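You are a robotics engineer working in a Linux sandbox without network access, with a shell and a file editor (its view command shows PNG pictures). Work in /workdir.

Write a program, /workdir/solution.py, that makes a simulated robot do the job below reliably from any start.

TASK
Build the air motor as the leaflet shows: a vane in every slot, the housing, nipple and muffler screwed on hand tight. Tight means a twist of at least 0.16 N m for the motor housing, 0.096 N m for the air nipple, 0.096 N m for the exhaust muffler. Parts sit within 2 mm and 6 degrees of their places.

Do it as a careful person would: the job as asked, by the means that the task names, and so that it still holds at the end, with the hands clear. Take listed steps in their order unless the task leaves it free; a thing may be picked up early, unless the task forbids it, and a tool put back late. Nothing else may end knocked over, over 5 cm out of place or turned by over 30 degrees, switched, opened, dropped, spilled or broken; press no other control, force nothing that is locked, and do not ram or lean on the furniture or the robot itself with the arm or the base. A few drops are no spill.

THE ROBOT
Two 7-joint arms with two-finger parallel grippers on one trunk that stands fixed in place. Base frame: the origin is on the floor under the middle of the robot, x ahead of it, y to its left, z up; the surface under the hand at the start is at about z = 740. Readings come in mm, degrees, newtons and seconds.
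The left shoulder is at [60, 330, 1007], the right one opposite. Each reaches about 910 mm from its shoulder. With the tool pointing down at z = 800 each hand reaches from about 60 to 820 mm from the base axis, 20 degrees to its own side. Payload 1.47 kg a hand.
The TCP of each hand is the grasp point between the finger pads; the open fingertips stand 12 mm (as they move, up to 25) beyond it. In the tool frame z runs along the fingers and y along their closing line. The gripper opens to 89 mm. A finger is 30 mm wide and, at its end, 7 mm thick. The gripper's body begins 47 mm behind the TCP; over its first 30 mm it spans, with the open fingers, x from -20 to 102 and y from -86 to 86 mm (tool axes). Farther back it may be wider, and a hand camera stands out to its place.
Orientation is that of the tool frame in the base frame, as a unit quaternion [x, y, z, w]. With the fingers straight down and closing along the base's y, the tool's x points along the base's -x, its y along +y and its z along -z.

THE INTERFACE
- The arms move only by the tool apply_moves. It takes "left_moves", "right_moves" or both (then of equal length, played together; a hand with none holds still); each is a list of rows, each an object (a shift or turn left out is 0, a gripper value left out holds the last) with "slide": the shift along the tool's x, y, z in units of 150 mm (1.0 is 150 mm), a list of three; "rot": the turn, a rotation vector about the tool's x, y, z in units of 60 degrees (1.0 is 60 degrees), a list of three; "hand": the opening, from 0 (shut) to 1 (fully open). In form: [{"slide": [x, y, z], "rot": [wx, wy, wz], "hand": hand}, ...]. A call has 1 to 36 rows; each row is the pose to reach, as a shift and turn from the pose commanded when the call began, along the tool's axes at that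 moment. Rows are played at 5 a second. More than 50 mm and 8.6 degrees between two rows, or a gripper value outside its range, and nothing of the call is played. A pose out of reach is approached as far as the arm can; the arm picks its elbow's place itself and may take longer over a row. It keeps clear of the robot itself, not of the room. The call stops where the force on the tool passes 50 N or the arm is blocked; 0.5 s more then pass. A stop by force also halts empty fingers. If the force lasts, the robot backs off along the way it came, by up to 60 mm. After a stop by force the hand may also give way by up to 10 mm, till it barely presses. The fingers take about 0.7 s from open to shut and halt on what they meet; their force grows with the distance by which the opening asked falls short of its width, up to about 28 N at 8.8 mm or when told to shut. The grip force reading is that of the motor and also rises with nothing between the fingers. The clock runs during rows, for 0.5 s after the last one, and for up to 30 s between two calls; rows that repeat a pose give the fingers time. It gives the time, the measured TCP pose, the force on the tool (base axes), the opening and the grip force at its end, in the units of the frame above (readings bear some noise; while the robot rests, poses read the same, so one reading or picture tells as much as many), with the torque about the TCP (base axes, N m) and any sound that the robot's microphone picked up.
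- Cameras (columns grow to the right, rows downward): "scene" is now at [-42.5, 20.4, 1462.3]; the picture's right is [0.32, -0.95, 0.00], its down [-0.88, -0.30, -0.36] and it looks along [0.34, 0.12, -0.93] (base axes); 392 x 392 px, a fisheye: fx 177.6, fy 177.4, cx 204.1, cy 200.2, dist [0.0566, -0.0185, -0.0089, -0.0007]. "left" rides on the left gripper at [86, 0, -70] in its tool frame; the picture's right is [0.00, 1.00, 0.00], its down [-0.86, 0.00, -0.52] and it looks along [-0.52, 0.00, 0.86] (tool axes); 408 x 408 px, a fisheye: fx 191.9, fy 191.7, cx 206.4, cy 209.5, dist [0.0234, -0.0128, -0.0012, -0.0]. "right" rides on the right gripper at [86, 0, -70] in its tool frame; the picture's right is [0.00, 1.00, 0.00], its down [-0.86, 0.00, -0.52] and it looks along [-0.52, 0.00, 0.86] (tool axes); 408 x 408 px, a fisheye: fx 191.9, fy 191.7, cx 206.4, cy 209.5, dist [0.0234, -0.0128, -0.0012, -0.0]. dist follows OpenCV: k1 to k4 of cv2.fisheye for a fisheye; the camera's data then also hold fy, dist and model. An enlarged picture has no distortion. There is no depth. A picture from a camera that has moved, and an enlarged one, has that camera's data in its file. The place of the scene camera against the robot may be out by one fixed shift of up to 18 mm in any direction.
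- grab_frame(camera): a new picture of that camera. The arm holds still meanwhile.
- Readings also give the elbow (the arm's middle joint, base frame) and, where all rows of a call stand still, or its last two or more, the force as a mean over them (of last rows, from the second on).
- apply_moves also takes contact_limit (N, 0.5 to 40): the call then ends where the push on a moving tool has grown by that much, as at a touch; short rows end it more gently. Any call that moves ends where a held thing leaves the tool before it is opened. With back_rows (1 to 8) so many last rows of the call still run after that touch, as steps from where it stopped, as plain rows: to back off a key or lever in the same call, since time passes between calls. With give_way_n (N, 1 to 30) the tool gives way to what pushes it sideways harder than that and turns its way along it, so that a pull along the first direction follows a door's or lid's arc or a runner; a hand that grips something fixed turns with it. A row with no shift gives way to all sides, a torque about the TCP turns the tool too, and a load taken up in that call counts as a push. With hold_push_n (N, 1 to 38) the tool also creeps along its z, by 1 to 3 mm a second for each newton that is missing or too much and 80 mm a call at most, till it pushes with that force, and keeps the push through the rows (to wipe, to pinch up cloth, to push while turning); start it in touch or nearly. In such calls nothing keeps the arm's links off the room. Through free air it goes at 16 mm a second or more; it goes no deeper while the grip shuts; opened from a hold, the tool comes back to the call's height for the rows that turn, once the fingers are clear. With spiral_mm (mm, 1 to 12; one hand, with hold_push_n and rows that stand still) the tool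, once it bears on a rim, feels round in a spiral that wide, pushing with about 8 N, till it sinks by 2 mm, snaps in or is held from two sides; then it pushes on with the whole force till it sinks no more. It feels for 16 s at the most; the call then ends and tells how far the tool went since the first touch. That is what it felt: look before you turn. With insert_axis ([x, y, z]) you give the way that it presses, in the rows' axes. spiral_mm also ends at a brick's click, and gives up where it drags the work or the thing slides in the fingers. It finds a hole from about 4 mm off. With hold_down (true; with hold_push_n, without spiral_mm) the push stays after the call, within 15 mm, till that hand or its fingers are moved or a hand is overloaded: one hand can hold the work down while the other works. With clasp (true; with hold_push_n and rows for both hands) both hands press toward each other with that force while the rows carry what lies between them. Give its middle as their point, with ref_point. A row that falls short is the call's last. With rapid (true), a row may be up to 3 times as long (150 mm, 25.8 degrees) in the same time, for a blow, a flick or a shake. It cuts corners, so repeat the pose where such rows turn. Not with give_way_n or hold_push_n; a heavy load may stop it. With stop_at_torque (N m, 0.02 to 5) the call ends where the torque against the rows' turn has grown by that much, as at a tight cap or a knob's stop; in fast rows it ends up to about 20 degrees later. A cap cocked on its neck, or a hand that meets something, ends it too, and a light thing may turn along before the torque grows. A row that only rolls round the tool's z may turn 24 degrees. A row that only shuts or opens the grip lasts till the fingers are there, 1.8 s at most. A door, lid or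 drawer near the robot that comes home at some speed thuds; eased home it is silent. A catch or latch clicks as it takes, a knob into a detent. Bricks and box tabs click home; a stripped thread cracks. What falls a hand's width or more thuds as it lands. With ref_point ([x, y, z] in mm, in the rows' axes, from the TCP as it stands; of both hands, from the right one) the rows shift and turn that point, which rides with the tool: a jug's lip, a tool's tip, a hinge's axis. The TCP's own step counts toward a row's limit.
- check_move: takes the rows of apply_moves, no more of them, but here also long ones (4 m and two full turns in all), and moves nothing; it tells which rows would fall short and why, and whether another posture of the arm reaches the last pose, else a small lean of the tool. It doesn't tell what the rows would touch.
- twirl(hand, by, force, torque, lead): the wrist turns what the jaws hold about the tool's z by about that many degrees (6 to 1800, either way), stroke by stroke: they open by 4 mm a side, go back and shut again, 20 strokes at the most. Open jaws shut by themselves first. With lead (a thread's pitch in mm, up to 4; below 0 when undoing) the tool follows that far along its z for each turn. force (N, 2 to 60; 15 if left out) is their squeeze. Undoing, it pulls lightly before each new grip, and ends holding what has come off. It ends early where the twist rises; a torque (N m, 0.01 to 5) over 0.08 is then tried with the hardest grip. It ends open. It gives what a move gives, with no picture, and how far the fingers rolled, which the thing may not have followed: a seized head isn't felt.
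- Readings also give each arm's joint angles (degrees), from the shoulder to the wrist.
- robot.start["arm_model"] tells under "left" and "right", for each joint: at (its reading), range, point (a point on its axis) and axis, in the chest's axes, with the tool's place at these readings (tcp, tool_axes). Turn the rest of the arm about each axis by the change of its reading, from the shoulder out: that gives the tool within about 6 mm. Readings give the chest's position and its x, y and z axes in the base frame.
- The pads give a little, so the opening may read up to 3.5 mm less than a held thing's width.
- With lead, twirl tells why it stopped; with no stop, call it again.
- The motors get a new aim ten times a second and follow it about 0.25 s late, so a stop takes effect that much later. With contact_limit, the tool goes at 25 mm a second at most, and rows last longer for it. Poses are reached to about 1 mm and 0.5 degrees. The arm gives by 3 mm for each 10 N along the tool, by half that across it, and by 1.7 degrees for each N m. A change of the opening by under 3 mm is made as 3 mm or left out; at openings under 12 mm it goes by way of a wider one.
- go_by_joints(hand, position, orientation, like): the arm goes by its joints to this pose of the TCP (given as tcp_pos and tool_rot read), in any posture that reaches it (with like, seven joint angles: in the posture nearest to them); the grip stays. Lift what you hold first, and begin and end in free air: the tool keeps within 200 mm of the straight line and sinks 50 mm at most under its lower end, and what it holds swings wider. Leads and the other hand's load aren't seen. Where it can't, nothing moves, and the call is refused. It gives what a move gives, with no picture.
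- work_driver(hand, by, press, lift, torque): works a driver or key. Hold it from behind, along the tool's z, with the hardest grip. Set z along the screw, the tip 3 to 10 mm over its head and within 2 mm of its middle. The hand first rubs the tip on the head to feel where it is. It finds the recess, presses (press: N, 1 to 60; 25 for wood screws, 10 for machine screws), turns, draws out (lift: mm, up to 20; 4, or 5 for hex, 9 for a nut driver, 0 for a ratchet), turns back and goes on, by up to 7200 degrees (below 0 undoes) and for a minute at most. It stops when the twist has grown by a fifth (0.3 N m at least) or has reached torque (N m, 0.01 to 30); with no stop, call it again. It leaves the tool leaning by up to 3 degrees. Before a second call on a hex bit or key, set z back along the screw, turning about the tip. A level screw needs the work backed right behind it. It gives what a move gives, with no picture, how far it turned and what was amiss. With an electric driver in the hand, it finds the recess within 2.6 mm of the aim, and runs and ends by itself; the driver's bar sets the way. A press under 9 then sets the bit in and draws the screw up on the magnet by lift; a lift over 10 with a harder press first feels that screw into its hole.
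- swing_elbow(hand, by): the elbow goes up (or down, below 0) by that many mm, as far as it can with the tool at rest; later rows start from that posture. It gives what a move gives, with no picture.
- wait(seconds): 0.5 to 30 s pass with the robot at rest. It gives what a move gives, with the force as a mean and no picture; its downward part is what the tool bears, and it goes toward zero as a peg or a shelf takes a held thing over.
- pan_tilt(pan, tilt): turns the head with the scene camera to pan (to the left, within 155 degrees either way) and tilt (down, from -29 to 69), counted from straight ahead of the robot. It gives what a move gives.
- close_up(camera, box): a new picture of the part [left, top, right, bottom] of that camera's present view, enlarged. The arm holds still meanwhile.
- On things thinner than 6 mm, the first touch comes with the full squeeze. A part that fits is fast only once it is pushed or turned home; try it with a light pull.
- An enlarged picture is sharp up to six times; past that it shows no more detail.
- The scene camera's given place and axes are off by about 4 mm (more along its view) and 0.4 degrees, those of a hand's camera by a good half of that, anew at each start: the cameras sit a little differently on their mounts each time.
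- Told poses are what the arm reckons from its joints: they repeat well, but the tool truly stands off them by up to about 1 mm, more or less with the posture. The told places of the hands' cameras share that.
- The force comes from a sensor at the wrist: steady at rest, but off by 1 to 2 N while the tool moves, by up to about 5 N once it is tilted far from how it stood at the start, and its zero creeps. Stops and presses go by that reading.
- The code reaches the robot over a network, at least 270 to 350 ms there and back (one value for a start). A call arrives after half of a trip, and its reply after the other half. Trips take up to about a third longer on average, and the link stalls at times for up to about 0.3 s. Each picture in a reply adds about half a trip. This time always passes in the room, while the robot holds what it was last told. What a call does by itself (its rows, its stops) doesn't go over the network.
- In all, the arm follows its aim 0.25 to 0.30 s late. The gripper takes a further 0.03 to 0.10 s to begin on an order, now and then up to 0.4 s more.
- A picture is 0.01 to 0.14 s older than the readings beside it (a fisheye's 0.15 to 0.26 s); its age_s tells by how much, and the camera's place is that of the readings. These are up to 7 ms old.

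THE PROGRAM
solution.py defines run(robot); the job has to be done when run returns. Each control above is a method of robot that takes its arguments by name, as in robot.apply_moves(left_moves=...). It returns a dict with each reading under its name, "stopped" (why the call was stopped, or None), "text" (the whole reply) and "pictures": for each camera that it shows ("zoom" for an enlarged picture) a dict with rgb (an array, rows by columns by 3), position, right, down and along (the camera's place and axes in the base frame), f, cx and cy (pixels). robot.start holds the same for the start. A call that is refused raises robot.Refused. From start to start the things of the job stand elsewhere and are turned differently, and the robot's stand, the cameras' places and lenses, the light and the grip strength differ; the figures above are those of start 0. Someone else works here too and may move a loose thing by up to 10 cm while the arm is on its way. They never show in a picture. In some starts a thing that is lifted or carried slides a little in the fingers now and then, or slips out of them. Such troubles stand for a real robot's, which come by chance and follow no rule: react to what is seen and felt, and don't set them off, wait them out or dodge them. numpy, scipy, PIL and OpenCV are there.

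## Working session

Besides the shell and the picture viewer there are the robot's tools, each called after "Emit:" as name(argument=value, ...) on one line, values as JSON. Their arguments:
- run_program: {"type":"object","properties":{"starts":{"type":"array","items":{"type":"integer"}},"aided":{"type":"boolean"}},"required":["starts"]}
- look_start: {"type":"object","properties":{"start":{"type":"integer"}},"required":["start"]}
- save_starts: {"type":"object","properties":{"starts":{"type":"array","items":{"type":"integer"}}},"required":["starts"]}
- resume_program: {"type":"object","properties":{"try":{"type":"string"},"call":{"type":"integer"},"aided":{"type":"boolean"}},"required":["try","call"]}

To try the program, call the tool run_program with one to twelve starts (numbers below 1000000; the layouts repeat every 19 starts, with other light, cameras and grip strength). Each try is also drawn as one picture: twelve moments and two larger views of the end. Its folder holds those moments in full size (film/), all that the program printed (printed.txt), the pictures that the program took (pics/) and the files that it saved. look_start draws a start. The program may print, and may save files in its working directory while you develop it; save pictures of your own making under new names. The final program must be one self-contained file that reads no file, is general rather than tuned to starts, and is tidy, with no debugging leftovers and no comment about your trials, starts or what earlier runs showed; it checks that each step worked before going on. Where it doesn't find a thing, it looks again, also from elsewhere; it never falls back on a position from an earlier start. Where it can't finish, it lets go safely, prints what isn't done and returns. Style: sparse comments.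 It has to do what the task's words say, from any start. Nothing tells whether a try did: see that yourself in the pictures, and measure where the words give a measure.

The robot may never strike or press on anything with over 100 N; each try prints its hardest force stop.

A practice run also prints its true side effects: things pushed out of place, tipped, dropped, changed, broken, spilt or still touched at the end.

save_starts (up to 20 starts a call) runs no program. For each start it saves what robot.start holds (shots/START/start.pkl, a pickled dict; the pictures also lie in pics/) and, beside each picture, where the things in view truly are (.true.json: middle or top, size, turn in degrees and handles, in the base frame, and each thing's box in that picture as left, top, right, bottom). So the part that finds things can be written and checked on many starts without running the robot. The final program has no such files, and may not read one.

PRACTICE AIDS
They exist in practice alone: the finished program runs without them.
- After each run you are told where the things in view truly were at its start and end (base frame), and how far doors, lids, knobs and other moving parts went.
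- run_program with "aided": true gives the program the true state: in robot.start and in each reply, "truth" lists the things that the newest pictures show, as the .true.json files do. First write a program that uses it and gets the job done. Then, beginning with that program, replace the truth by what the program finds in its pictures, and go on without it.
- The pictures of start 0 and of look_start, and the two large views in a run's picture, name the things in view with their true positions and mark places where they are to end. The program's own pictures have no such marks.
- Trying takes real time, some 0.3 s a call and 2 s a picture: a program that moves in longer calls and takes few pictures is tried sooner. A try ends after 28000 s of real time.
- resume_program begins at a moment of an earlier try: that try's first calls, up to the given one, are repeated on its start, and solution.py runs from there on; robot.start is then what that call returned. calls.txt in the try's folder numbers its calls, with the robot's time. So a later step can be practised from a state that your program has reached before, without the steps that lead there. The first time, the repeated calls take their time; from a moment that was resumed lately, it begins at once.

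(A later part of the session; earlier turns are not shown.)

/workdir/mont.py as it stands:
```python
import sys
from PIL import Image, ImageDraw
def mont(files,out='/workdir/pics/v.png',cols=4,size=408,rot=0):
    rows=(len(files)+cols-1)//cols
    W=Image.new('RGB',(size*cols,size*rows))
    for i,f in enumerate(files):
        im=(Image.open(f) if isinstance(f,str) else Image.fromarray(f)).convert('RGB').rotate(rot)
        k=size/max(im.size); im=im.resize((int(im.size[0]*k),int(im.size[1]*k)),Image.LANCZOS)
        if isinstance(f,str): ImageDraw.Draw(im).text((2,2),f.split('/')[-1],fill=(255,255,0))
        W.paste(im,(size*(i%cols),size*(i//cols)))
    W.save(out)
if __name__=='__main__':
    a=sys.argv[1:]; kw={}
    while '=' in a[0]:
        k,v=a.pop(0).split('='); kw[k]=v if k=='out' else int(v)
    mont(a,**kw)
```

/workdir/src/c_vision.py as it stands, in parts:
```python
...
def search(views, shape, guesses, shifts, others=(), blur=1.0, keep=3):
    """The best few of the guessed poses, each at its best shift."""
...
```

```bash
cd /workdir && cut -c1-220 runs/026_start36/log.txt | sed -n '66,131p;189,212p'; ls runs/026_start36/o3[3-6]*.jpg; python3 mont.py cols=3 size=520 runs/026_start36/o338.jpg runs/026_start36/o34[0-8].jpg
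```

```text
[114 218s] ===== 4 vane 1
[114 218s] STATE 
[114 218s] plan vane left [519.74 315.88 796.02] h0.1 z(0.0,-0.0) [635.52 -4.31 835.44] h44.9 z(0.1,-0.0)
[118 232s] see vane 0.87 [510.09 314.75 743.88] h0.2 z(-0.2,-0.0) d [-0.66 88.89  3.91] r [ 0.  -0.2  0.2]
[124 241s] down off [ 0.08 -0.29 -0.43] [ 0.  -0.2  0. ] F [0.3 0.2 0.3] 
[125 243s] grip off [ 0.08 -0.29 -0.33] [ 0.  -0.1  0. ] F [-0.1 -0.1  0.4] 2.9 
[128 252s] held vane 0.62 [605.20 -17.57 835.20] h164.8 z(-0.7,0.2) d [-0.05  0.    0.1 ] r [-0.  -0.8  0. ]
[129 252s] see manifold 0.97 [620.98 -20.45 739.70] h89.9 z(-0.1,0.0) d [1.85 0.38 0.12] r [ 0.  -0.   0.3]
[130 252s] see rotor 0.95 [620.78 -20.62 766.31] h165.6 z(-0.1,0.0) d [-0.19  0.15 26.6 ] r [ 0.  -0.   0.5]
[130 252s] align off [-2.09 -0.27 -1.17] [-0.2 -0.6 -0.8] F [0.1 0.  0.1] 1.67 
[133 257s] see manifold 0.96 [620.52 -20.19 739.75] h90.0 z(-0.2,0.1) d [-0.47  0.26  0.04] r [-0.  -0.1  0. ]
[134 257s] see rotor 0.92 [620.50 -20.50 766.35] h165.7 z(-0.2,0.1) d [-0.34 -0.07 26.6 ] r [ 0. -0.  0.]
[134 257s] align off [ 0.15 -0.21 -0.19] [ 0.3  0.1 -0.1] F [0.1 0.1 0.1] 0.08 
[135 261s] lower off [ 0.25 -0.38 28.11] [-0.2 -0.3  0. ] F [-0.2 -0.1  0.8] 43.26 stopped in row 9 (left hand): the force on the tool changed by as much as was asked; the commanded pose now lies on the row's line, as fa
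[138 264s] held vane 0.50 [605.76 -16.61 820.25] h165.7 z(0.1,-0.2) d [-0.    0.    0.01] r [-0.  -0.1  0. ]
[139 264s] see manifold 0.95 [620.74 -20.63 739.68] h90.1 z(-0.2,0.1) d [ 0.22 -0.44 -0.07] r [ 0.  -0.   0.1]
[140 264s] see rotor 0.93 [620.58 -20.92 766.28] h165.8 z(-0.2,0.1) d [-0.32  0.05 26.6 ] r [-0. -0.  0.]
[140 264s] align off [-0.48  0.56  5.88] [ 0.2  0.3 -0.1] F [0.2 0.4 0. ] 1.05 
[145 271s] see manifold 0.97 [621.13 -20.22 739.63] h90.1 z(-0.3,0.1) d [ 0.39  0.41 -0.05] r [-0.  -0.1  0. ]
[146 271s] see rotor 0.92 [621.01 -20.52 766.24] h165.7 z(-0.3,0.1) d [-0.34 -0.01 26.6 ] r [-0.   0.  -0.1]
[146 271s] align off [ 0.07 -0.89  0.64] [ 0.3 -0.2  0. ] F [0.2 0.1 0.1] 0.7 
[151 282s] lower off [0.11 0.45 1.24] [-0.2 -0.3  0. ] F [-0.1  0.2  2.6] 16.39 
[154 286s] see manifold 0.95 [620.99 -20.44 739.53] h89.9 z(-0.3,0.1) d [-0.14 -0.22 -0.1 ] r [ 0.  -0.1 -0.1]
[155 286s] see rotor 0.90 [621.68 -20.79 766.13] h165.3 z(-0.3,0.1) d [-0.38 -0.84 26.6 ] r [-0.   0.  -0.2]
[156 286s] see vane 0.61 [606.66 -17.24 775.28] h165.0 z(-0.7,-0.1) d [15.37  0.37  9.24] r [ 0.2 -0.4 -0.3]
[156 286s] SEAT vane 9.24 7.6
[156 286s] ===== 5 vane 2
[156 286s] STATE 
[156 286s] plan vane left [519.78 279.88 796.02] h0.1 z(0.0,-0.0) [637.68 -4.11 835.43] h45.3 z(0.3,-0.1)
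[159 298s] see vane 0.88 [510.30 278.98 743.89] h0.4 z(-0.2,-0.0) d [-0.48 53.12  3.91] r [ 0.  -0.2  0.3]
[165 308s] down off [ 0.26 -0.04 -0.63] [-0.1 -0.5 -0.4] F [0.2 0.2 0.1] 
[168 313s] grip off [ 0.16 -0.24 -0.63] [-0.2  0.1  0.1] F [0.3 0.2 0. ] 2.9 
[171 321s] held vane 0.69 [611.08 -30.92 835.27] h-134.9 z(-1.8,-1.3) d [1.11 0.02 0.41] r [-0. -2. -0.]
[172 321s] see manifold 0.98 [621.22 -19.71 739.70] h89.9 z(-0.3,0.0) d [0.24 0.73 0.17] r [ 0.1  0.  -0. ]
[173 321s] see rotor 0.93 [621.93 -19.83 766.31] h165.3 z(-0.3,0.0) d [-0.13 -0.85 26.6 ] r [ 0. -0. -0.]
[173 321s] align off [-1.82 -2.14 -1.27] [ 1.3 -1.5 -0.2] F [0.4 0.3 0.4] 1.02 
[176 325s] see manifold 0.96 [620.66 -19.47 739.84] h90.0 z(-0.3,-0.0) d [-0.56  0.24  0.13] r [ 0.1 -0.   0. ]
[177 325s] see rotor 0.87 [621.30 -19.65 766.44] h165.3 z(-0.3,-0.0) d [-0.16 -0.78 26.6 ] r [-0. -0. -0.]
[177 325s] align off [0.6  0.09 0.21] [-0.  -0.1  0.3] F [ 0.3 -0.2  0.2] 0.66 
[182 335s] lower off [ 0.72 -0.34 29.81] [ 0.4 -0.   0.3] F [ 0.2 -0.1  0.7] 44.95 stopped in row 7 (left hand): the force on the tool changed by as much as was asked; the commanded pose now lies on the row's line, as fa
[185 337s] held vane 0.56 [610.37 -29.28 820.37] h-134.9 z(-0.3,-0.2) d [0.03 0.12 0.02] r [-0.  -0.1  0. ]
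[186 337s] see manifold 0.98 [620.41 -19.62 739.71] h89.9 z(-0.3,-0.1) d [-0.25 -0.15 -0.13] r [ 0. -0. -0.]
[187 337s] see rotor 0.90 [621.11 -19.78 766.31] h165.2 z(-0.3,-0.1) d [-0.12 -0.84 26.6 ] r [-0.  -0.  -0.1]
[187 337s] align off [-0.42  0.65  5.92] [ 0.1 -0.  -0.1] F [ 0.4  0.  -0.2] 0.81 
[192 347s] lower off [ 0.09 -0.6  29.92] [ 0.1 -0.  -0.1] F [0.1 0.3 0.7] 45.03 stopped in row 7 (left hand): the force on the tool changed by as much as was asked; the commanded pose now lies on the row's line, as far a
[195 349s] see manifold 0.97 [620.29 -19.64 739.83] h90.0 z(-0.3,-0.1) d [-0.13 -0.01  0.13] r [ 0. -0.  0.]
[196 349s] see rotor 0.84 [620.40 -20.32 766.43] h165.5 z(-0.3,-0.1) d [-0.63 -0.26 26.6 ] r [0.  0.  0.3]
[196 349s] align off [-0.89  0.74 -0.1 ] [ 0.  -0.  -0.4] F [0.4 0.3 0.2] 1.12 
[201 356s] see manifold 0.98 [620.44 -19.54 739.70] h90.0 z(-0.3,-0.2) d [ 0.15  0.1  -0.14] r [ 0.  0. -0.]
[202 356s] see rotor 0.89 [621.18 -19.68 766.30] h165.4 z(-0.3,-0.2) d [-0.07 -0.9  26.6 ] r [ 0.  -0.  -0.1]
[202 356s] align off [-1.34 -0.77 -0.05] [-0.5  0.4 -0.3] F [-0.2 -0.2  0.2] 2.09 
[207 362s] see manifold 0.98 [620.28 -19.68 739.67] h90.0 z(-0.3,-0.2) d [-0.15 -0.14 -0.03] r [ 0. -0.  0.]
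[208 362s] see rotor 0.89 [621.01 -19.75 766.27] h165.3 z(-0.3,-0.2) d [ 0.01 -0.88 26.6 ] r [-0.  -0.  -0.1]
[208 362s] align off [ 0.56 -0.79 -0.02] [-0.  -0.   0.3] F [-0.1 -0.1  0.5] 0.94 
[213 372s] lower off [ 0.17 -1.   29.68] [-0.  -0.  -0.2] F [-0.1  0.   0.8] 44.78 stopped in row 7 (left hand): the force on the tool changed by as much as was asked; the commanded pose now lies on the row's line, as fa
[216 374s] see manifold 0.97 [620.39 -19.62 739.70] h90.0 z(-0.3,-0.2) d [0.11 0.06 0.03] r [ 0. -0.  0.]
[217 374s] see rotor 0.90 [621.13 -19.75 766.30] h165.5 z(-0.3,-0.2) d [-0.05 -0.89 26.6 ] r [ 0.  -0.   0.2]
[217 374s] align off [-0.44  1.3  -0.13] [-0.  -0.  -0.4] F [ 0.1 -0.1  0.3] 1.3 
[221 380s] see manifold 0.98 [620.60 -19.72 739.89] h90.0 z(-0.3,-0.2) d [ 0.21 -0.1   0.19] r [ 0. -0.  0.]
[222 380s] see rotor 0.89 [621.38 -19.79 766.49] h165.3 z(-0.3,-0.2) d [ 0.02 -0.93 26.6 ] r [-0.  -0.  -0.2]
[222 380s] align off [-0.23 -0.2  -0.03] [-0.  -0.   0.3] F [0.3 0.  0. ] 0.32 
[227 390s] lower off [-0.81 -0.42  1.17] [-0.1 -0.2  0.2] F [-0.2 -2.1  2.4] 16.28 
[230 394s] see manifold 0.98 [620.76 -19.41 739.81] h90.1 z(-0.3,-0.2) d [ 0.16  0.3  -0.08] r [ 0.  -0.   0.1]
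[231 394s] see rotor 0.81 [621.42 -19.04 766.41] h165.4 z(-0.3,-0.3) d [ 0.47 -0.82 26.59] r [ 0.  0. -0.]
[232 394s] see vane 0.73 [611.36 -29.47 774.74] h-134.3 z(-0.9,-0.8) d [ 7.08 12.59  8.44] r [ 0.5 -0.6  0.3]
[232 394s] SEAT vane 8.44 7.6
[318 535s] ===== 9 vane 6
[318 535s] STATE 
[318 535s] plan vane left [519.90 135.88 796.04] h-179.9 z(0.0,-0.0) [643.22 -26.76 835.28] h165.4 z(0.3,-0.0)
[322 549s] see vane 0.90 [510.59 134.64 743.92] h-0.1 z(-0.1,-0.1) d [ -0.32 -91.23   3.92] r [ 0.1 -0.1 -0.1]
[328 559s] down off [-0.25 -0.11 -0.26] [ 0.1  0.1 -0.2] F [-0.1  0.1 -0.4] 
[329 560s] grip off [-0.15 -0.11 -0.16] [ 0.1  0.1 -0.2] F [-0.2 -0.1 -0.2] 2.9 
[332 566s] held vane 0.94 [635.27 -24.02 836.25] h-14.6 z(-0.7,0.3) d [-0.09 -0.05  0.04] r [-0.  -0.4  0.1]
[333 566s] see manifold 0.96 [621.27 -20.35 739.12] h90.1 z(-0.3,-0.1) d [ 0.87  0.24 -0.19] r [ 0.  -0.   0.1]
[334 566s] see rotor 0.90 [621.98 -20.42 765.72] h165.0 z(-0.3,-0.1) d [-0.05 -0.86 26.6 ] r [ 0.  -0.  -0.4]
[334 566s] align off [-0.47  0.53  0.52] [-0.3 -0.4  0.4] F [-0.2  0.4 -0.4] 0.21 
[337 571s] see manifold 0.95 [620.76 -20.47 739.35] h90.1 z(-0.4,-0.0) d [-0.51 -0.12  0.22] r [-0.1 -0.   0. ]
[338 571s] see rotor 0.82 [621.52 -20.69 765.95] h165.5 z(-0.4,0.0) d [-0.22 -0.92 26.59] r [-0.   0.   0.4]
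[338 571s] align off [ 0.13 -0.15 -0.32] [-0.2 -0.2 -0.5] F [-0.3  0.1  0.1] 0.41 
[343 582s] lower off [-0.27 -0.24  1.48] [-0.2 -0.3 -0. ] F [-0.7  0.5  2.8] 16.53 
[346 585s] see manifold 0.95 [621.41 -20.46 739.33] h90.1 z(-0.4,0.0) d [ 0.65  0.01 -0.02] r [-0. -0. -0.]
[347 585s] see rotor 0.82 [622.09 -20.51 765.93] h164.9 z(-0.4,0.0) d [-0.06 -0.84 26.59] r [ 0.  -0.  -0.6]
[348 585s] see vane 0.00 [635.84 -24.24 773.62] h-15.1 z(-0.4,0.0) d [-14.3   0.    7.6] r [-0. -0.  0.]
[348 585s] SEAT vane None 7.6
[348 585s] TROUBLE the vane is not on its seat
[355 600s] confirm vane 0.00 [626.57 -335.13 754.00] h0.0 z(0.0,0.0) d [0. 0. 0.] r [0. 0. 0.]
[356 600s] confirm vane 0.00 [624.66 -386.72 754.00] h0.0 z(0.0,0.0) d [0. 0. 0.] r [0. 0. 0.]
[357 600s] confirm vane 0.00 [626.65 -177.58 752.00] h0.0 z(0.0,0.0) d [0. 0. 0.] r [0. 0. 0.]
[361 607s] confirm vane 0.42 [600.07 -337.84 755.24] h92.5 z(57.2,2.5) d [0. 0. 0.] r [-0. -0.  0.]
[362 607s] confirm vane 0.44 [599.89 -386.92 755.32] h90.5 z(57.3,0.5) d [0. 0. 0.] r [0. 0. 0.]
runs/026_start36/o332.jpg
runs/026_start36/o333.jpg
runs/026_start36/o334.jpg
runs/026_start36/o337.jpg
runs/026_start36/o338.jpg
runs/026_start36/o346.jpg
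runs/026_start36/o347.jpg
runs/026_start36/o348.jpg
runs/026_start36/o354.jpg
runs/026_start36/o355.jpg
runs/026_start36/o356.jpg
runs/026_start36/o357.jpg
runs/026_start36/o360.jpg
runs/026_start36/o361.jpg
runs/026_start36/o362.jpg
runs/026_start36/o363.jpg
```

View /workdir/pics/v.png

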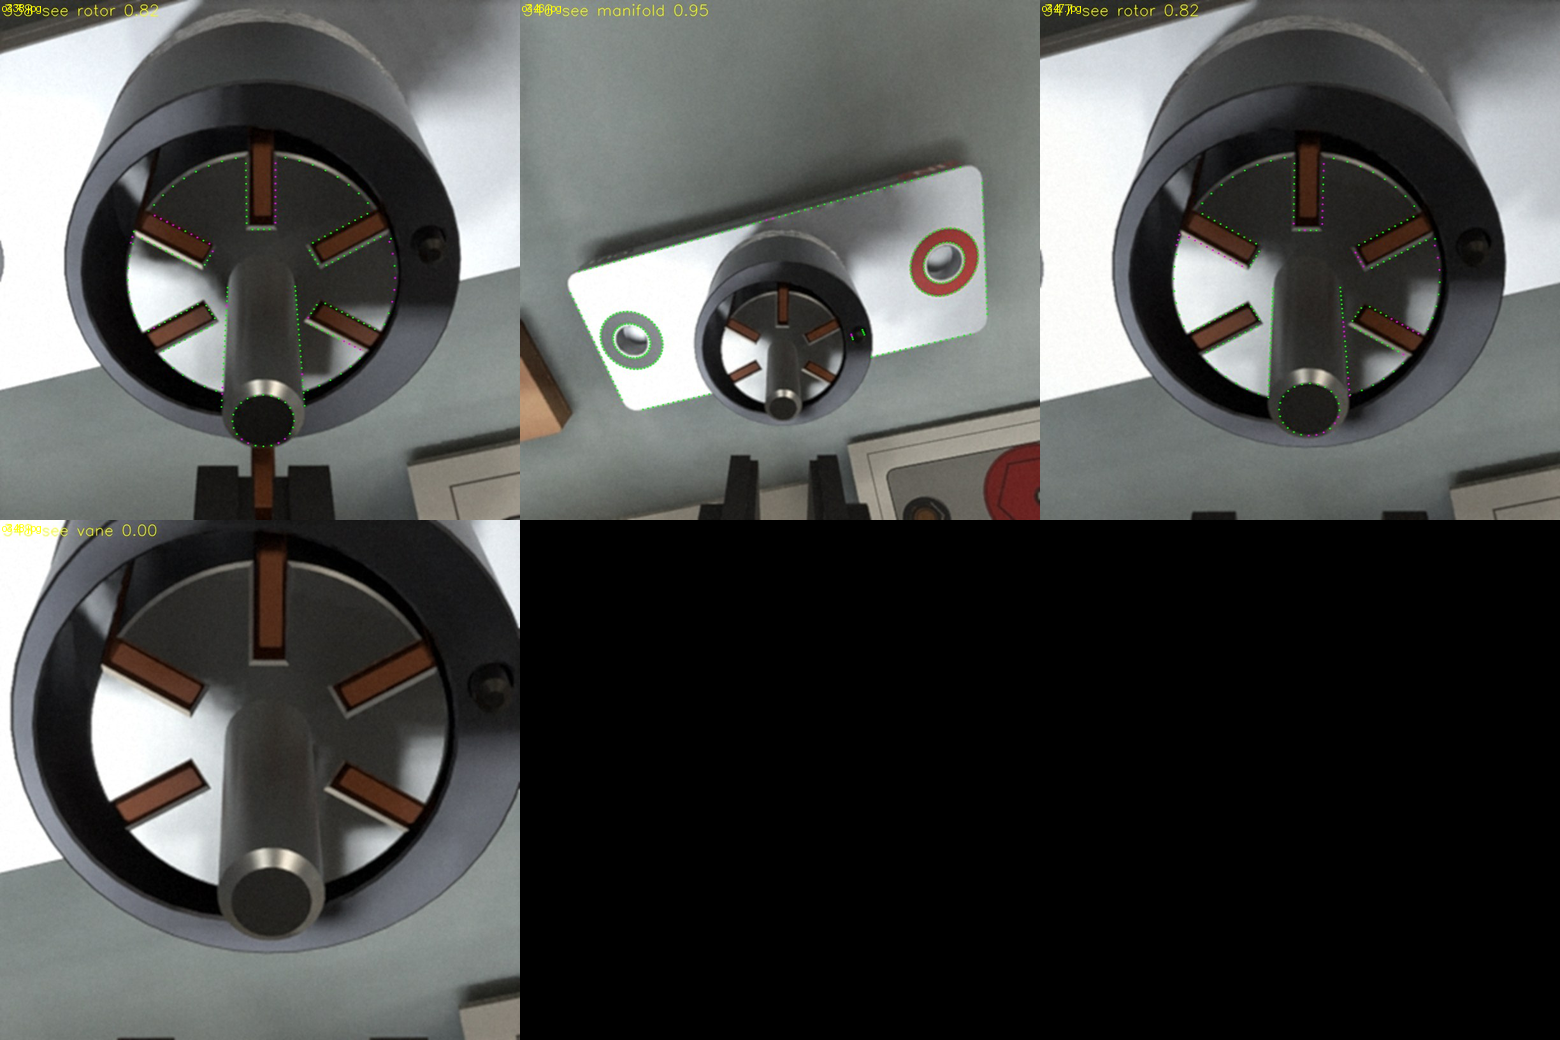

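```bash
cd /workdir && python3 mont.py cols=4 size=400 runs/026_start35/o194.jpg runs/026_start35/o230.jpg runs/026_start36/o128.jpg runs/026_start36/o171.jpg runs/026_start36/o332.jpg runs/026_start37/o064.jpg runs/026_start37/o086.jpg runs/026_start37/o098.jpg
```

```text
(no output)
```

View /workdir/pics/v.png

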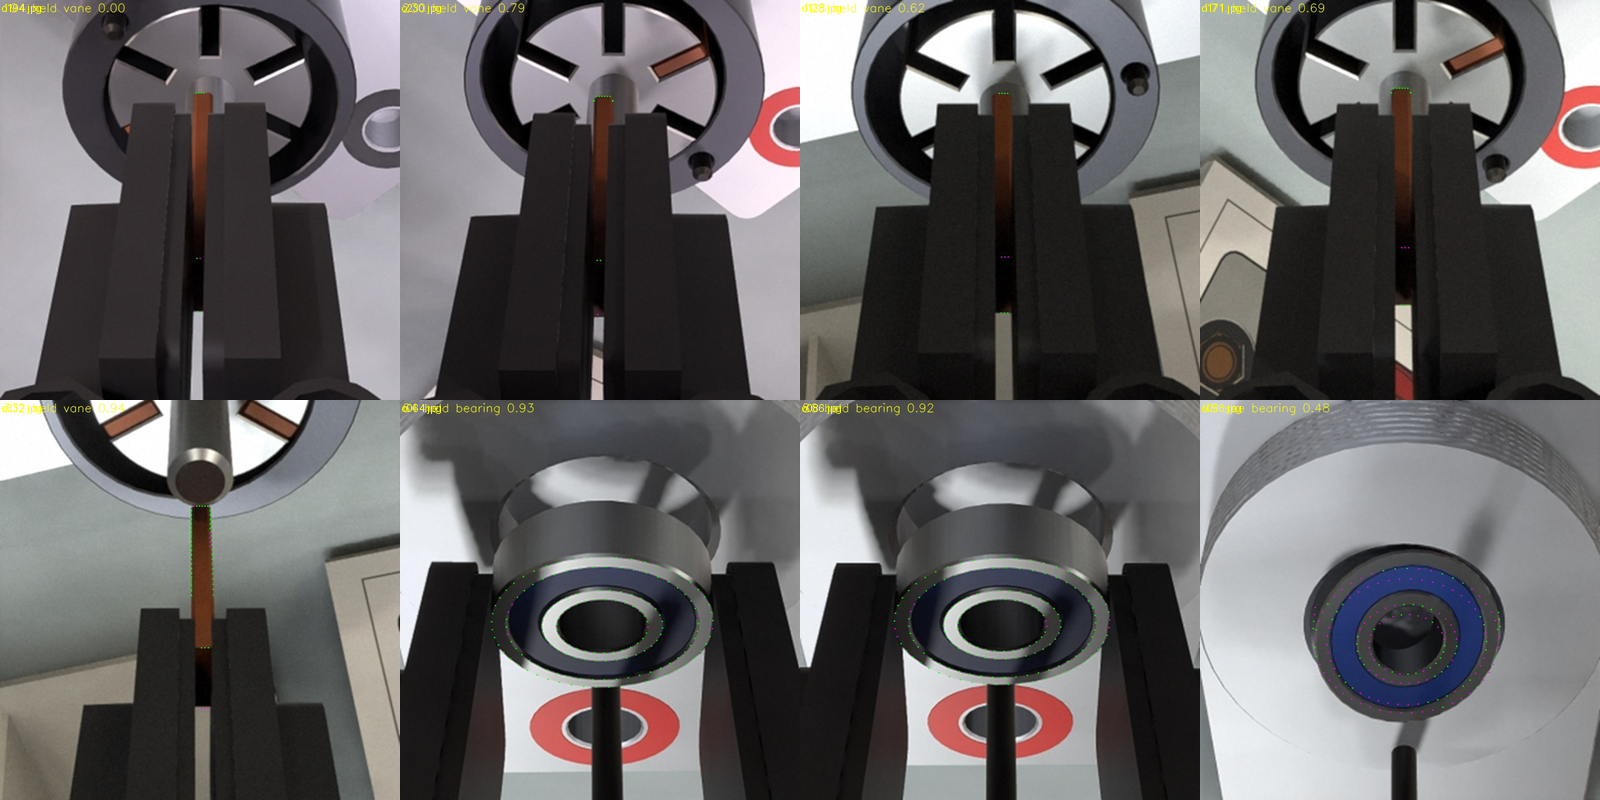

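```bash
cd /workdir && grep -H " held " runs/02[2-6]*/log.txt | python3 -c "
import sys,re
for l in sys.stdin:
    m=re.search(r'd \[(.*?)\] r \[(.*?)\]',l)
    d=[float(x) for x in m[1].split()]; r=[float(x) for x in m[2].split()]
    if max(map(abs,d))>0.9 or max(map(abs,r))>1.5: print(l.strip()[5:190])
"; grep -c "" runs/026_start35/calls.txt; sed -n 60,75p runs/026_start35/calls.txt | cut -c1-260; cut -c1-200 runs/026_start35/log.txt | sed -n '200,345p' | cut -c1-150
```

```text
845
60 104.7 s apply_moves
61 105.9 s apply_moves
62 107.5 s apply_moves
63 115.5 s apply_moves
64 115.8 s close_up
65 116.5 s close_up
66 118.2 s apply_moves
67 118.5 s close_up
68 120.9 s apply_moves
69 122.0 s apply_moves
70 122.2 s close_up
71 122.9 s close_up
72 124.5 s apply_moves
73 125.8 s apply_moves
74 127.0 s apply_moves
75 128.4 s apply_moves
[352 592s] ===== 10 end plate
[352 592s] STATE 
[352 592s] plan end plate left [363.84 149.88 772.09] h-149.4 z(-0.0,0.0) [519.52 79.99 841.71] h74.9 z(0.1,0.0)
[355 600s] see end plate 0.86 [362.20 152.87 740.06] h-134.5 z(-0.0,-0.1) d [-1.63  2.98  0.05] r [ 0.  -0.1 -0.1]
[358 605s] down off [ 0.2  -0.05 -0.24] [ 0.3 -0.  -0.4] F [-0.4 -0.4 -0.5] 
[360 608s] grip off [ 0.1   0.15 -0.14] [-0.   0.1  0.2] F [-0.7  0.  -0.3] 34.1 
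[364 618s] slid 0.71 0.71
[364 618s] held end plate 0.71 [519.15 80.20 865.84] h89.8 z(-0.4,0.3) d [ 0.35 -0.04 -0.27] r [-0.  -0.1 -0.2]
[365 618s] see manifold 0.94 [519.73 79.13 739.68] h89.9 z(-0.2,-0.0) d [-0.05 -0.88  0.06] r [-0. -0. -0.]
[365 618s] align off [-0.4   1.25  1.16] [-0.3 -0.3 -0. ] F [-0.6 -0.6 -1.9] 1.1 
[368 622s] slid 0.71 0.72
[368 622s] held end plate 0.71 [519.76 79.05 850.72] h89.8 z(-0.1,0.1) d [ 0.08  0.01 -0.08] r [-0.   0.1  0. ]
[369 622s] see manifold 0.96 [520.09 79.45 739.38] h89.9 z(-0.1,-0.0) d [ 0.36  0.31 -0.3 ] r [-0.  0.  0.]
[369 622s] align off [-0.09 -0.32  0.34] [-0.1  0.  -0.1] F [-0.3 -0.3 -2. ] 0.4 
[374 634s] lower off [-0.37 -0.02  3.24] [0.2 0.  0.2] F [-0.4 -0.7 -0.1] 71.24 stopped in row 21 (left hand): the force on the tool changed by as muc
[377 638s] see manifold 0.96 [519.96 79.44 739.65] h89.9 z(-0.1,0.1) d [-0.13 -0.    0.26] r [-0.1  0.   0. ]
[378 638s] see end plate 0.84 [519.71 79.18 810.21] h90.0 z(0.0,0.4) d [-0.34  0.12 70.56] r [-0.4  0.2  0.1]
[378 638s] SEAT end plate 70.56 70.0
[378 638s] ===== 11 second bearing
[378 638s] STATE 
[378 638s] plan bearing right [530.68 -191.40 792.51] h-45.0 z(-0.0,0.0) [519.75 79.56 850.36] h-45.1 z(0.1,-0.1)
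[382 653s] see bearing 0.93 [529.74 -190.00 764.04] h0.0 z(0.1,-0.1) d [ -0.94 -12.1   24.04] r [ 0.1  0.1 -0. ]
[386 660s] down off [-0.34  0.41 -0.15] [ 0.4  0.1 -0. ] F [-0.1 -0.1 -0.8] 
[389 663s] grip off [-0.24  0.51 -0.15] [-0.3 -0.4 -0. ] F [-0.2  0.  -0.5] 25.5 
[392 670s] slid 0.87 0.88
[392 670s] held bearing 0.87 [519.87 80.47 866.37] h90.1 z(0.0,-0.0) d [ 0.63  0.01 -0.02] r [-0.1 -0.3 -0. ]
[393 670s] see manifold 0.95 [520.74 78.10 740.05] h89.9 z(-0.1,0.1) d [ 0.78 -1.34  0.41] r [-0.1 -0.  -0.1]
[393 670s] align off [-0.52  2.    1.32] [0.2 0.2 0.2] F [-0.7 -0.2 -1. ] 2.17 
[398 676s] see manifold 0.96 [520.37 78.14 740.00] h89.9 z(-0.1,0.2) d [-0.37  0.04 -0.05] r [-0.1 -0.   0. ]
[398 676s] align off [ 0.96 -0.22  0.57] [-0.3  0.1 -0.3] F [-0.2 -0.2 -1. ] 1.01 
[401 679s] slid 0.88 0.89
[401 679s] held bearing 0.88 [519.57 78.72 850.88] h90.2 z(0.4,-0.0) d [ 0.04  0.04 -0.12] r [-0.  -0.2 -0. ]
[402 679s] see manifold 0.96 [520.13 78.19 739.66] h90.0 z(-0.1,0.3) d [-0.25  0.05 -0.35] r [-0.1  0.   0.2]
[402 679s] align off [-0.04 -0.13  0.23] [0.3 0.6 0.2] F [ 0.  -0.4 -0.5] 0.32 
[407 690s] lower off [-0.01  0.31  1.43] [0.2 0.3 0. ] F [-0.5 -0.5  2. ] 81.63 
[410 694s] see manifold 0.96 [520.18 78.05 739.65] h89.9 z(-0.1,0.3) d [ 0.05 -0.15 -0.01] r [-0.1  0.  -0.1]
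[411 694s] see bearing 0.90 [520.63 79.11 817.31] h89.9 z(0.2,1.2) d [ 0.64 -0.62 77.66] r [-0.9  0.4 -0. ]
[411 694s] SEAT bearing 77.66 76.0
[414 698s] see manifold 0.96 [520.05 78.18 739.49] h89.9 z(-0.1,0.4) d [-0.12  0.14 -0.16] r [-0.1  0.  -0. ]
[419 709s] down off [0.46 0.81 0.86] [0.3 0.1 0.4] F [-1.6 -2.4  6.2] 
[421 711s] see manifold 0.97 [520.30 78.00 739.63] h89.9 z(-0.1,0.4) d [ 0.25 -0.18  0.14] r [-0.1  0.   0. ]
[422 711s] see bearing 0.90 [520.21 78.57 816.11] h89.9 z(0.4,0.5) d [ 0.   -0.04 76.48] r [-0.1  0.5 -0. ]
[422 711s] SEAT bearing 76.48 76.0
[422 711s] ===== 12 putting on the housing
[422 711s] STATE 
[422 711s] plan housing right [436.91 -168.78 800.98] h109.1 z(-0.0,-0.0) [520.15 78.65 827.90] h104.9 z(0.1,-0.4)
[425 718s] see housing 0.84 [436.52 -167.53 740.02] h18.8 z(-0.0,0.1) d [-0.39  1.26  0.01] r [-0.1 -0.  -0.3]
[429 725s] down off [-0.22 -0.46  0.21] [ 0.1  0.1 -0.1] F [-0.2  0.1 -0.7] 
[432 729s] grip off [ 0.18  0.14 -0.79] [-0.4  0.   0.4] F [-0.1  0.5 -0.9] 64.7 
[435 738s] slid 0.79 0.8
[435 738s] held housing 0.79 [521.07 78.15 864.70] h-164.8 z(-0.3,0.4) d [ 0.22 -0.02  0.32] r [-0.1 -0.2 -0.4]
[436 738s] see manifold 0.97 [520.35 79.66 739.24] h89.9 z(-0.1,0.4) d [ 0.05  1.66 -0.4 ] r [0. 0. 0.]
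[436 738s] align off [ 0.69 -2.43  0.47] [ 0.  -0.2  0.3] F [-0.3 -0.4 -2.2] 2.58 
[441 745s] see manifold 0.95 [520.95 79.94 739.08] h90.0 z(-0.1,0.4) d [ 0.59  0.28 -0.16] r [0.  0.  0.1]
[441 745s] align off [-0.95 -0.36  0.23] [ 0.1 -0.3 -0.2] F [-0.1 -0.4 -2.2] 0.67 
[444 749s] slid 0.79 0.79
[444 749s] held housing 0.79 [520.53 80.28 820.06] h-165.1 z(0.2,0.3) d [-0.04 -0.02  0.04] r [-0.   0.  -0.2]
[445 749s] see manifold 0.95 [520.90 79.67 739.16] h89.9 z(-0.1,0.4) d [-0.05 -0.27  0.08] r [ 0.   0.  -0.1]
[445 749s] align off [-0.01 -0.   -0.09] [ 0.1  0.2 -0.1] F [ 0.  -0.1 -2.2] 0.29 
[446 755s] lower off [ 0.22 -0.24 17.31] [-0.1 -0.2  0. ] F [-0.4 -0.6 -2. ] 42.61 stopped in row 20 (right hand): the force on the tool changed by as
[448 761s] lower off [-0.18 -0.44  2.81] [-0.1 -0.2 -0.1] F [ 0.4 -0.8 -0.7] 28.11 stopped in row 10 (right hand): the force on the tool changed by as
[451 765s] see manifold 0.95 [520.37 80.30 739.16] h90.0 z(-0.1,0.4) d [-0.53  0.63 -0.  ] r [ 0. -0.  0.]
[452 765s] see housing 0.86 [520.47 80.02 768.57] h-164.9 z(0.1,-0.2) d [-0.47 -0.14 29.41] r [0.6 0.1 0.1]
[452 765s] SEAT housing 29.41 27.3
[452 765s] ===== 13 screwing down the housing
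[452 765s] STATE 
[452 765s] strokes left -204.04 92
[456 778s] see manifold 0.97 [519.64 80.29 739.63] h90.1 z(-0.1,0.3) d [-0.73 -0.    0.47] r [ 0.1 -0.   0.1]
[458 783s] down off [-0.3   0.19 -0.3 ] [0.1 0.1 0.1] F [-0.5 -0.3  0. ] 
[460 787s] stroke 64.7 0.01 [ 2.1  1.2 -0.3] True
[465 796s] stroke 64.7 -0.04 [ 0.3 -0.6  0. ] True
[469 805s] stroke 64.7 -0.03 [-0.4 -0.4 -0.2] True
[473 813s] stroke 64.7 0.04 [-0.4  2.6  0. ] True
[477 821s] stroke 64.7 -0.03 [-0.4  1.  -0.3] True
[482 829s] stroke 64.7 0.03 [ 2.1 -1.  -0.4] True
[487 838s] stroke 64.7 0.01 [-0.8 -3.1 -0.2] True
[491 845s] stroke 64.7 -0.03 [-0.2 -0.1 -0.4] True
[495 852s] stroke 64.7 -0.04 [ 0.  -0.1  0. ] True
[499 859s] stroke 64.7 0.03 [-0.6 -3.4 -0.4] True
[504 867s] stroke 64.7 -0.03 [-0.4 -0.1 -0.1] True
[512 879s] stroke 64.7 -0.22 [-1.9 -0.5 -0.2] False
[514 881s] tighten 64.7 0.25 0.28
[515 883s] tighten 64.7 0.28 0.28
[516 884s] tighten 64.7 0.31 0.28
[519 888s] see manifold 0.97 [518.99 80.58 739.61] h90.8 z(-0.1,0.2) d [-0.64  0.29 -0.02] r [ 0.1 -0.   0.8]
[520 888s] see housing 0.86 [519.12 80.23 763.72] h-158.7 z(0.0,-0.1) d [-0.45 -0.16 24.11] r [0.3 0.1 5.3]
[520 888s] SEAT housing 24.11 22.6
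[520 888s] ===== 14 putting on the nipple
[520 888s] STATE 
[520 888s] plan nipple right [590.72 -263.96 766.69] h56.3 z(-0.9,-1.4) [395.19 86.33 767.10] h56.3 z(-0.9,-1.4)
[524 900s] see nipple 0.60 [598.69 -251.55 748.39] h-33.3 z(-31.5,-47.9) d [-0.02  0.41  0.54] r [ 0.6 -0.7  0.4]
[526 905s] down off [ 0.23  0.3  -0.1 ] [0.1 0.1 0. ] F [-0.1 -0.2 -0.8] 
[527 906s] grip off [0.33 0.3  0.  ] [0.1 0.1 0. ] F [ 0.  -0.2 -0.6] 19.5 
[530 912s] slid 0.76 0.76
[530 912s] held nipple 0.76 [402.50 98.29 781.43] h-33.5 z(-31.6,-47.8) d [ 0.09  0.03 -0.32] r [-0.   0.   0.1]
[531 916s] lower off [0.1  0.3  3.95] [-0.1  0.1 -0.3] F [-0.2 -0.1 -0.4] -0.08 stopped in row 13 (right hand): the force on the tool changed by as mu
[533 920s] plan nipple left [381.75 66.15 768.09] h56.3 z(24.8,37.2) [504.47 159.96 796.18] h136.0 z(24.9,-24.2)
[537 935s] see nipple 0.39 [401.44 97.91 749.78] h-33.8 z(-31.8,-47.6) d [-1.74 -0.41  1.54] r [ 3.5 -2.7 -0.1]
[543 945s] down off [-0.27 -0.08 -0.64] [0.1 0.3 0.1] F [-0.5 -0.1  0. ] 
[546 949s] grip off [ 0.83  0.02 -0.24] [-0.  -0.2  0.1] F [ 0.5 -0.1  0.7] 12.0 
[549 957s] slid 0.02 0.5
[549 957s] held nipple 0.50 [517.88 147.24 786.90] h15.7 z(0.9,-1.7) d [ 0.78 -0.07  2.1 ] r [ 0.1  2.1 -0.2]
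[550 957s] see manifold 0.90 [519.12 79.92 739.96] h91.0 z(-0.1,0.2) d [ 0.13 -0.66  0.35] r [0.1 0.  0.1]
[550 957s] align off [ 0.66 -0.22 -2.13] [ 1.9  0.9 -0.2] F [ 0.1 -0.2 -0.7] 1.05 
[553 961s] slid 0.47 0.47
[553 961s] held nipple 0.47 [518.15 145.61 766.88] h15.9 z(-0.1,0.6) d [-0.08  0.01  0.04] r [ 0.1 -0.5 -0. ]
[554 961s] see manifold 0.87 [518.84 79.81 740.26] h90.6 z(-0.1,0.1) d [-0.28 -0.11  0.3 ] r [ 0.  -0.  -0.3]
[554 961s] align off [-0.03 -0.06 -0.44] [-0.5 -0.   0.2] F [ 0.2 -0.2 -0.7] 0.4 
[559 970s] lower off [0.55 0.26 5.16] [-0.1 -0.  -0.2] F [-0.5  0.1 -0.1] 20.88 stopped in row 7 (left hand): the force on the tool changed by as much
[561 974s] lower off [0.05 0.56 2.16] [-0.1 -0.  -0.2] F [-1.2  1.2  2.6] 17.88 
[564 978s] see manifold 0.91 [518.51 80.00 740.06] h90.5 z(-0.0,0.1) d [-0.33  0.19 -0.2 ] r [ 0.   0.1 -0.1]
[565 978s] see nipple 0.77 [518.05 146.70 757.56] h74.9 z(-0.0,0.4) d [66.67 -0.13 17.6 ] r [-0.3  0.3 59.4]
[565 978s] SEAT nipple 17.6 17.7
[565 978s] ===== 15 screwing down the nipple
[565 978s] STATE 
[565 978s] strokes left -59.5 54
[568 985s] see manifold 0.94 [519.02 80.31 739.95] h90.9 z(-0.0,0.1) d [ 0.51  0.32 -0.11] r [0.  0.  0.4]
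[571 992s] down off [ 0.64  0.47 -0.  ] [ 0.4 -0.4  0.1] F [-0.2 -0.2 -0.2] 
[575 997s] stroke 18.7 0.01 [ 0.1 -0.1 -0.4] True
[583 1009s] stroke 19.2 -0.02 [-0.1 -0.2 -0.3] True
[591 1022s] stroke 19.5 -0.01 [ 0.8 -1.2 -3.2] True
[595 1029s] stroke 19.5 0.02 [ 0.1 -0.2 -0.2] True
[602 1040s] stroke 19.2 0.0 [-0.3 -0.3 -0.3] True
[610 1052s] stroke 17.2 -0.02 [-0.3 -0.4 -0.8] True
[615 1060s] stroke 17.2 -0.02 [-0.4 -0.1 -0.6] True
[620 1068s] stroke 16.9 0.03 [-3.5  0.1  0.5] True
[625 1075s] stroke 16.9 -0.01 [-1.1 -3.  -0.4] True
[629 1082s] stroke 16.9 -0.01 [-0.5 -0.3 -0.6] True
[633 1089s] stroke 17.2 -0.02 [-0.1 -0.6 -0.7] True
[637 1096s] stroke 16.9 -0.02 [-0.1 -0.1 -0.5] True
[641 1103s] stroke 17.2 -0.02 [-0.4 -0.1 -0.7] True
[645 1109s] stroke 16.9 -0.02 [-0.4  0.1 -0.6] True
[651 1118s] stroke 16.9 -0.02 [-0.5 -0.1 -0.6] True
[659 1130s] stroke 17.2 0.0 [-1.1 -2.7 -0.5] True
[663 1136s] stroke 16.9 -0.01 [-1.   0.1 -0.6] True
[667 1142s] stroke 17.2 -0.02 [-0.9 -0.4 -0.6] True
[671 1148s] stroke 17.2 -0.08 [-0.4  0.8 -0.5] False
[673 1151s] tighten 16.9 0.11 0.16
[674 1152s] tighten 16.9 0.11 0.16
[675 1154s] tighten 16.9 0.11 0.16
[676 1155s] tighten 17.2 0.15 0.16
[677 1157s] tighten 17.2 0.16 0.16
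[678 1158s] tighten 17.2 0.14 0.16
[679 1160s] tighten 17.2 0.27 0.16
[682 1164s] see manifold 0.92 [518.80 80.67 739.62] h90.7 z(-0.0,0.1) d [-0.22  0.36 -0.33] r [-0.  -0.  -0.2]
[683 1164s] see nipple 0.79 [518.19 146.71 753.44] h75.2 z(-0.1,0.2) d [66.02 -0.23 13.92] r [-0.1 -0.1  0. ]Traceback (most recent call last):
  File "<string>", line 5, in <module>
    d=[float(x) for x in m[1].split()]; r=[float(x) for x in m[2].split()]
                         ~^^^
TypeError: 'NoneType' object is not subscriptable
```

```bash
cd /workdir && grep -H "\] held " runs/02[2-6]*/log.txt | python3 -c "
import sys,re
for l in sys.stdin:
    m=re.search(r'd \[(.*?)\] r \[(.*?)\]',l)
    if not m: continue
    d=[float(x) for x in m[1].split()]; r=[float(x) for x in m[2].split()]
    if max(map(abs,d))>0.9 or max(map(abs,r))>1.5: print(l.strip()[5:190])
"; cut -c1-170 runs/026_start35/log.txt | sed -n '347,380p'; grep -n "STOP\|TROUBLE\|SOUND" runs/023*/log.txt | cut -c1-220 | head -20
```

```text
023_start27/log.txt:[204 310s] held bearing 0.81 [329.16 148.81 774.71] h-120.5 z(3.7,-0.1) d [-0.36 -0.04  0.23] r [ 0.2  3.7 -0. ]
023_start27/log.txt:[278 433s] held liner 0.82 [519.58 28.41 819.37] h88.4 z(-0.9,2.7) d [-0.94  0.    1.27] r [ 0.4 -2.8  1.5]
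023_start27/log.txt:[333 540s] held vane 0.73 [507.02 22.61 833.69] h-149.7 z(-1.5,-0.8) d [ 0.9  -0.03  0.39] r [ 0.  -2.1 -0. ]
023_start27/log.txt:[402 657s] held vane 0.67 [520.63 44.64 835.12] h90.6 z(-0.4,1.0) d [-0.99  0.    0.12] r [ 0.  -0.9 -0. ]
026_start35/log.txt:[549 957s] held nipple 0.50 [517.88 147.24 786.90] h15.7 z(0.9,-1.7) d [ 0.78 -0.07  2.1 ] r [ 0.1  2.1 -0.2]
026_start36/log.txt:[100 197s] held rotor 0.78 [619.83 -22.22 818.85] h165.2 z(-0.9,-1.2) d [-0.91 -0.09  3.74] r [ 0.1  1.2 -0.4]
026_start36/log.txt:[171 321s] held vane 0.69 [611.08 -30.92 835.27] h-134.9 z(-1.8,-1.3) d [1.11 0.02 0.41] r [-0. -2. -0.]
[683 1164s] ===== 16 putting on the muffler
[683 1164s] STATE 
[683 1164s] plan muffler right [545.80 -351.24 767.85] h-6.5 z(-4.8,0.5) [388.38 76.49 767.89] h53.5 z(-2.9,-3.8)
[687 1179s] see muffler 0.04 [535.44 -344.28 750.55] h84.6 z(56.8,-5.3) d [6.16 5.06 0.48] r [0.9 0.9 1.2]
[687 1179s] TROUBLE the muffler is not where it was
[693 1188s] confirm muffler 0.64 [557.87 -397.40 750.09] h99.7 z(56.3,9.6) d [0. 0. 0.] r [ 0. -0. -0.]
[694 1188s] confirm muffler 0.43 [530.24 -250.05 746.00] h18.4 z(-0.0,0.0) d [0. 0. 0.] r [ 0. -0. -0.]
[695 1188s] confirm muffler 0.42 [530.14 -294.80 746.00] h11.3 z(-0.0,0.0) d [0. 0. 0.] r [-0. -0.  0.]
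[704 1203s] inspect muffler 0.67 [557.81 -396.20 750.82] h99.5 z(56.3,9.4) seed [ 578.54 -393.86  740.  ]
[704 1203s] plan muffler right [574.37 -393.43 768.54] h-170.5 z(-5.2,-0.9) [389.51 76.08 768.01] h-110.5 z(-1.9,-5.0)
[708 1221s] see muffler 0.80 [558.84 -394.66 750.62] h99.8 z(56.3,9.7) d [ 1.03  1.54 -0.2 ] r [ 0.1 -0.8  0.3]
[712 1228s] down off [-0.21 -0.2   0.28] [-0.3  0.1 -0.1] F [ 0.2 -0.1 -1. ] 
[713 1229s] grip off [-0.21 -0.1  -0.22] [-0.3  0.1 -0.1] F [ 0.1  0.1 -0.4] 19.5 
[716 1236s] slid 0.82 0.82
[716 1236s] held muffler 0.82 [385.00 60.53 785.55] h159.5 z(20.0,53.4) d [ 0.29  0.01 -0.29] r [-0.1  0.4 -0.1]
[717 1240s] lower off [-0.17  0.34  4.6 ] [-0.   0.1  0. ] F [-0.2 -0.3 -0.3] 0.62 stopped in row 13 (right hand): the force on the tool changed by as much as was asked; 
[719 1244s] plan muffler left [397.19 96.64 767.19] h-110.5 z(-17.1,-45.7) [502.08 4.14 794.45] h-149.1 z(29.6,17.6)
[723 1257s] see muffler 0.73 [382.31 60.51 750.19] h159.4 z(20.1,53.4) d [-1.31  0.16 -0.1 ] r [ 0.5  0.2 -0.1]
[725 1261s] down off [ 0.55 -0.18 -0.15] [-0.2 -0.4 -0.4] F [-0.7 -0.3 -0.4] 
[728 1265s] grip off [-0.55  0.02 -0.05] [-0.2  0.1  0.3] F [-0.6  0.  -0.2] 15.1 
[731 1274s] slid 0.67 0.67
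[731 1274s] held muffler 0.67 [518.79 13.18 788.71] h120.3 z(0.2,0.6) d [ 0.2  -0.01  0.25] r [ 0.4  0.2 -0.1]
[732 1274s] see manifold 0.90 [518.25 80.37 740.17] h90.5 z(-0.1,0.1) d [-0.55 -0.3   0.55] r [-0.  -0.1 -0.2]
[732 1274s] align off [ 0.12 -0.72 -1.42] [-0.5  0.2 -0.3] F [-0.4  0.  -1. ] 1.14 
[735 1278s] slid 0.66 0.66
[735 1278s] held muffler 0.66 [519.14 14.65 767.73] h120.1 z(0.0,0.1) d [-0.05 -0.02  0.05] r [0.1 0.  0.2]
[736 1278s] see manifold 0.85 [518.87 80.74 740.07] h90.7 z(-0.0,0.0) d [ 0.62  0.37 -0.1 ] r [0.1 0.  0.2]
[736 1278s] align off [-0.6   0.29  0.67] [-0.1  0.1 -0.6] F [-0.5 -0.3 -1.1] 0.54 
[741 1287s] lower off [-0.11  0.09  2.07] [ 0.4 -0.1  0.1] F [-0.6 -0.4 -0.4] 17.88 stopped in row 9 (left hand): the force on the tool changed by as much as was asked; t
[744 1290s] see manifold 0.90 [517.78 80.34 740.43] h90.5 z(-0.1,0.1) d [-1.09 -0.4   0.36] r [-0.1 -0.1 -0.2]
[745 1290s] see muffler 0.67 [518.17 13.97 758.44] h120.2 z(-0.9,-0.4) d [-66.4    0.21  17.91] r [ 0.5 -0.8 -0.3]
[745 1290s] SEAT muffler 17.91 17.7
[745 1290s] ===== 17 screwing down the muffler
[745 1290s] STATE 
18:[59 108s] STOP stopped in row 4 (right hand): the held thing left the tool; the commanded pose is now the measured one
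19:[59 110s] TROUBLE the right arm stopped on its way: stopped in row 4 (right hand): the held thing left the tool; the commanded pose is now the measured one
95:[207 318s] TROUBLE the bearing does not go in
181:[353 571s] SOUND ['heard: thud']
182:[353 571s] STOP stopped in row 12 (left hand): the held thing left the tool; the commanded pose is now the measured one
183:[353 574s] TROUBLE the left arm stopped on its way: stopped in row 12 (left hand): the held thing left the tool; the commanded pose is now the measured one
193:[385 626s] STOP stopped in row 1 (left hand): the held thing left the tool; the commanded pose is now the measured one
195:[385 628s] TROUBLE the fingers missed the vane
286:[530 844s] TROUBLE the vane has moved
292:[543 862s] STOP stopped in row 24 (left hand): the held thing left the tool; the commanded pose is now the measured one
293:[543 868s] TROUBLE the left arm stopped on its way: stopped in row 24 (left hand): the held thing left the tool; the commanded pose is now the measured one
294:[544 868s] SOUND ['heard: thud']
300:[570 911s] TROUBLE no hand can bring the vane to its place
317:[653 1050s] TROUBLE no hand can bring the vane to its place
355:[828 1358s] TROUBLE the vane is not where it was
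406:[1060 1760s] TROUBLE the vane is not where it was
429:[1155 1915s] TROUBLE no hand can bring the vane to its place
493:[1486 2495s] TROUBLE the vane is not where it was
```

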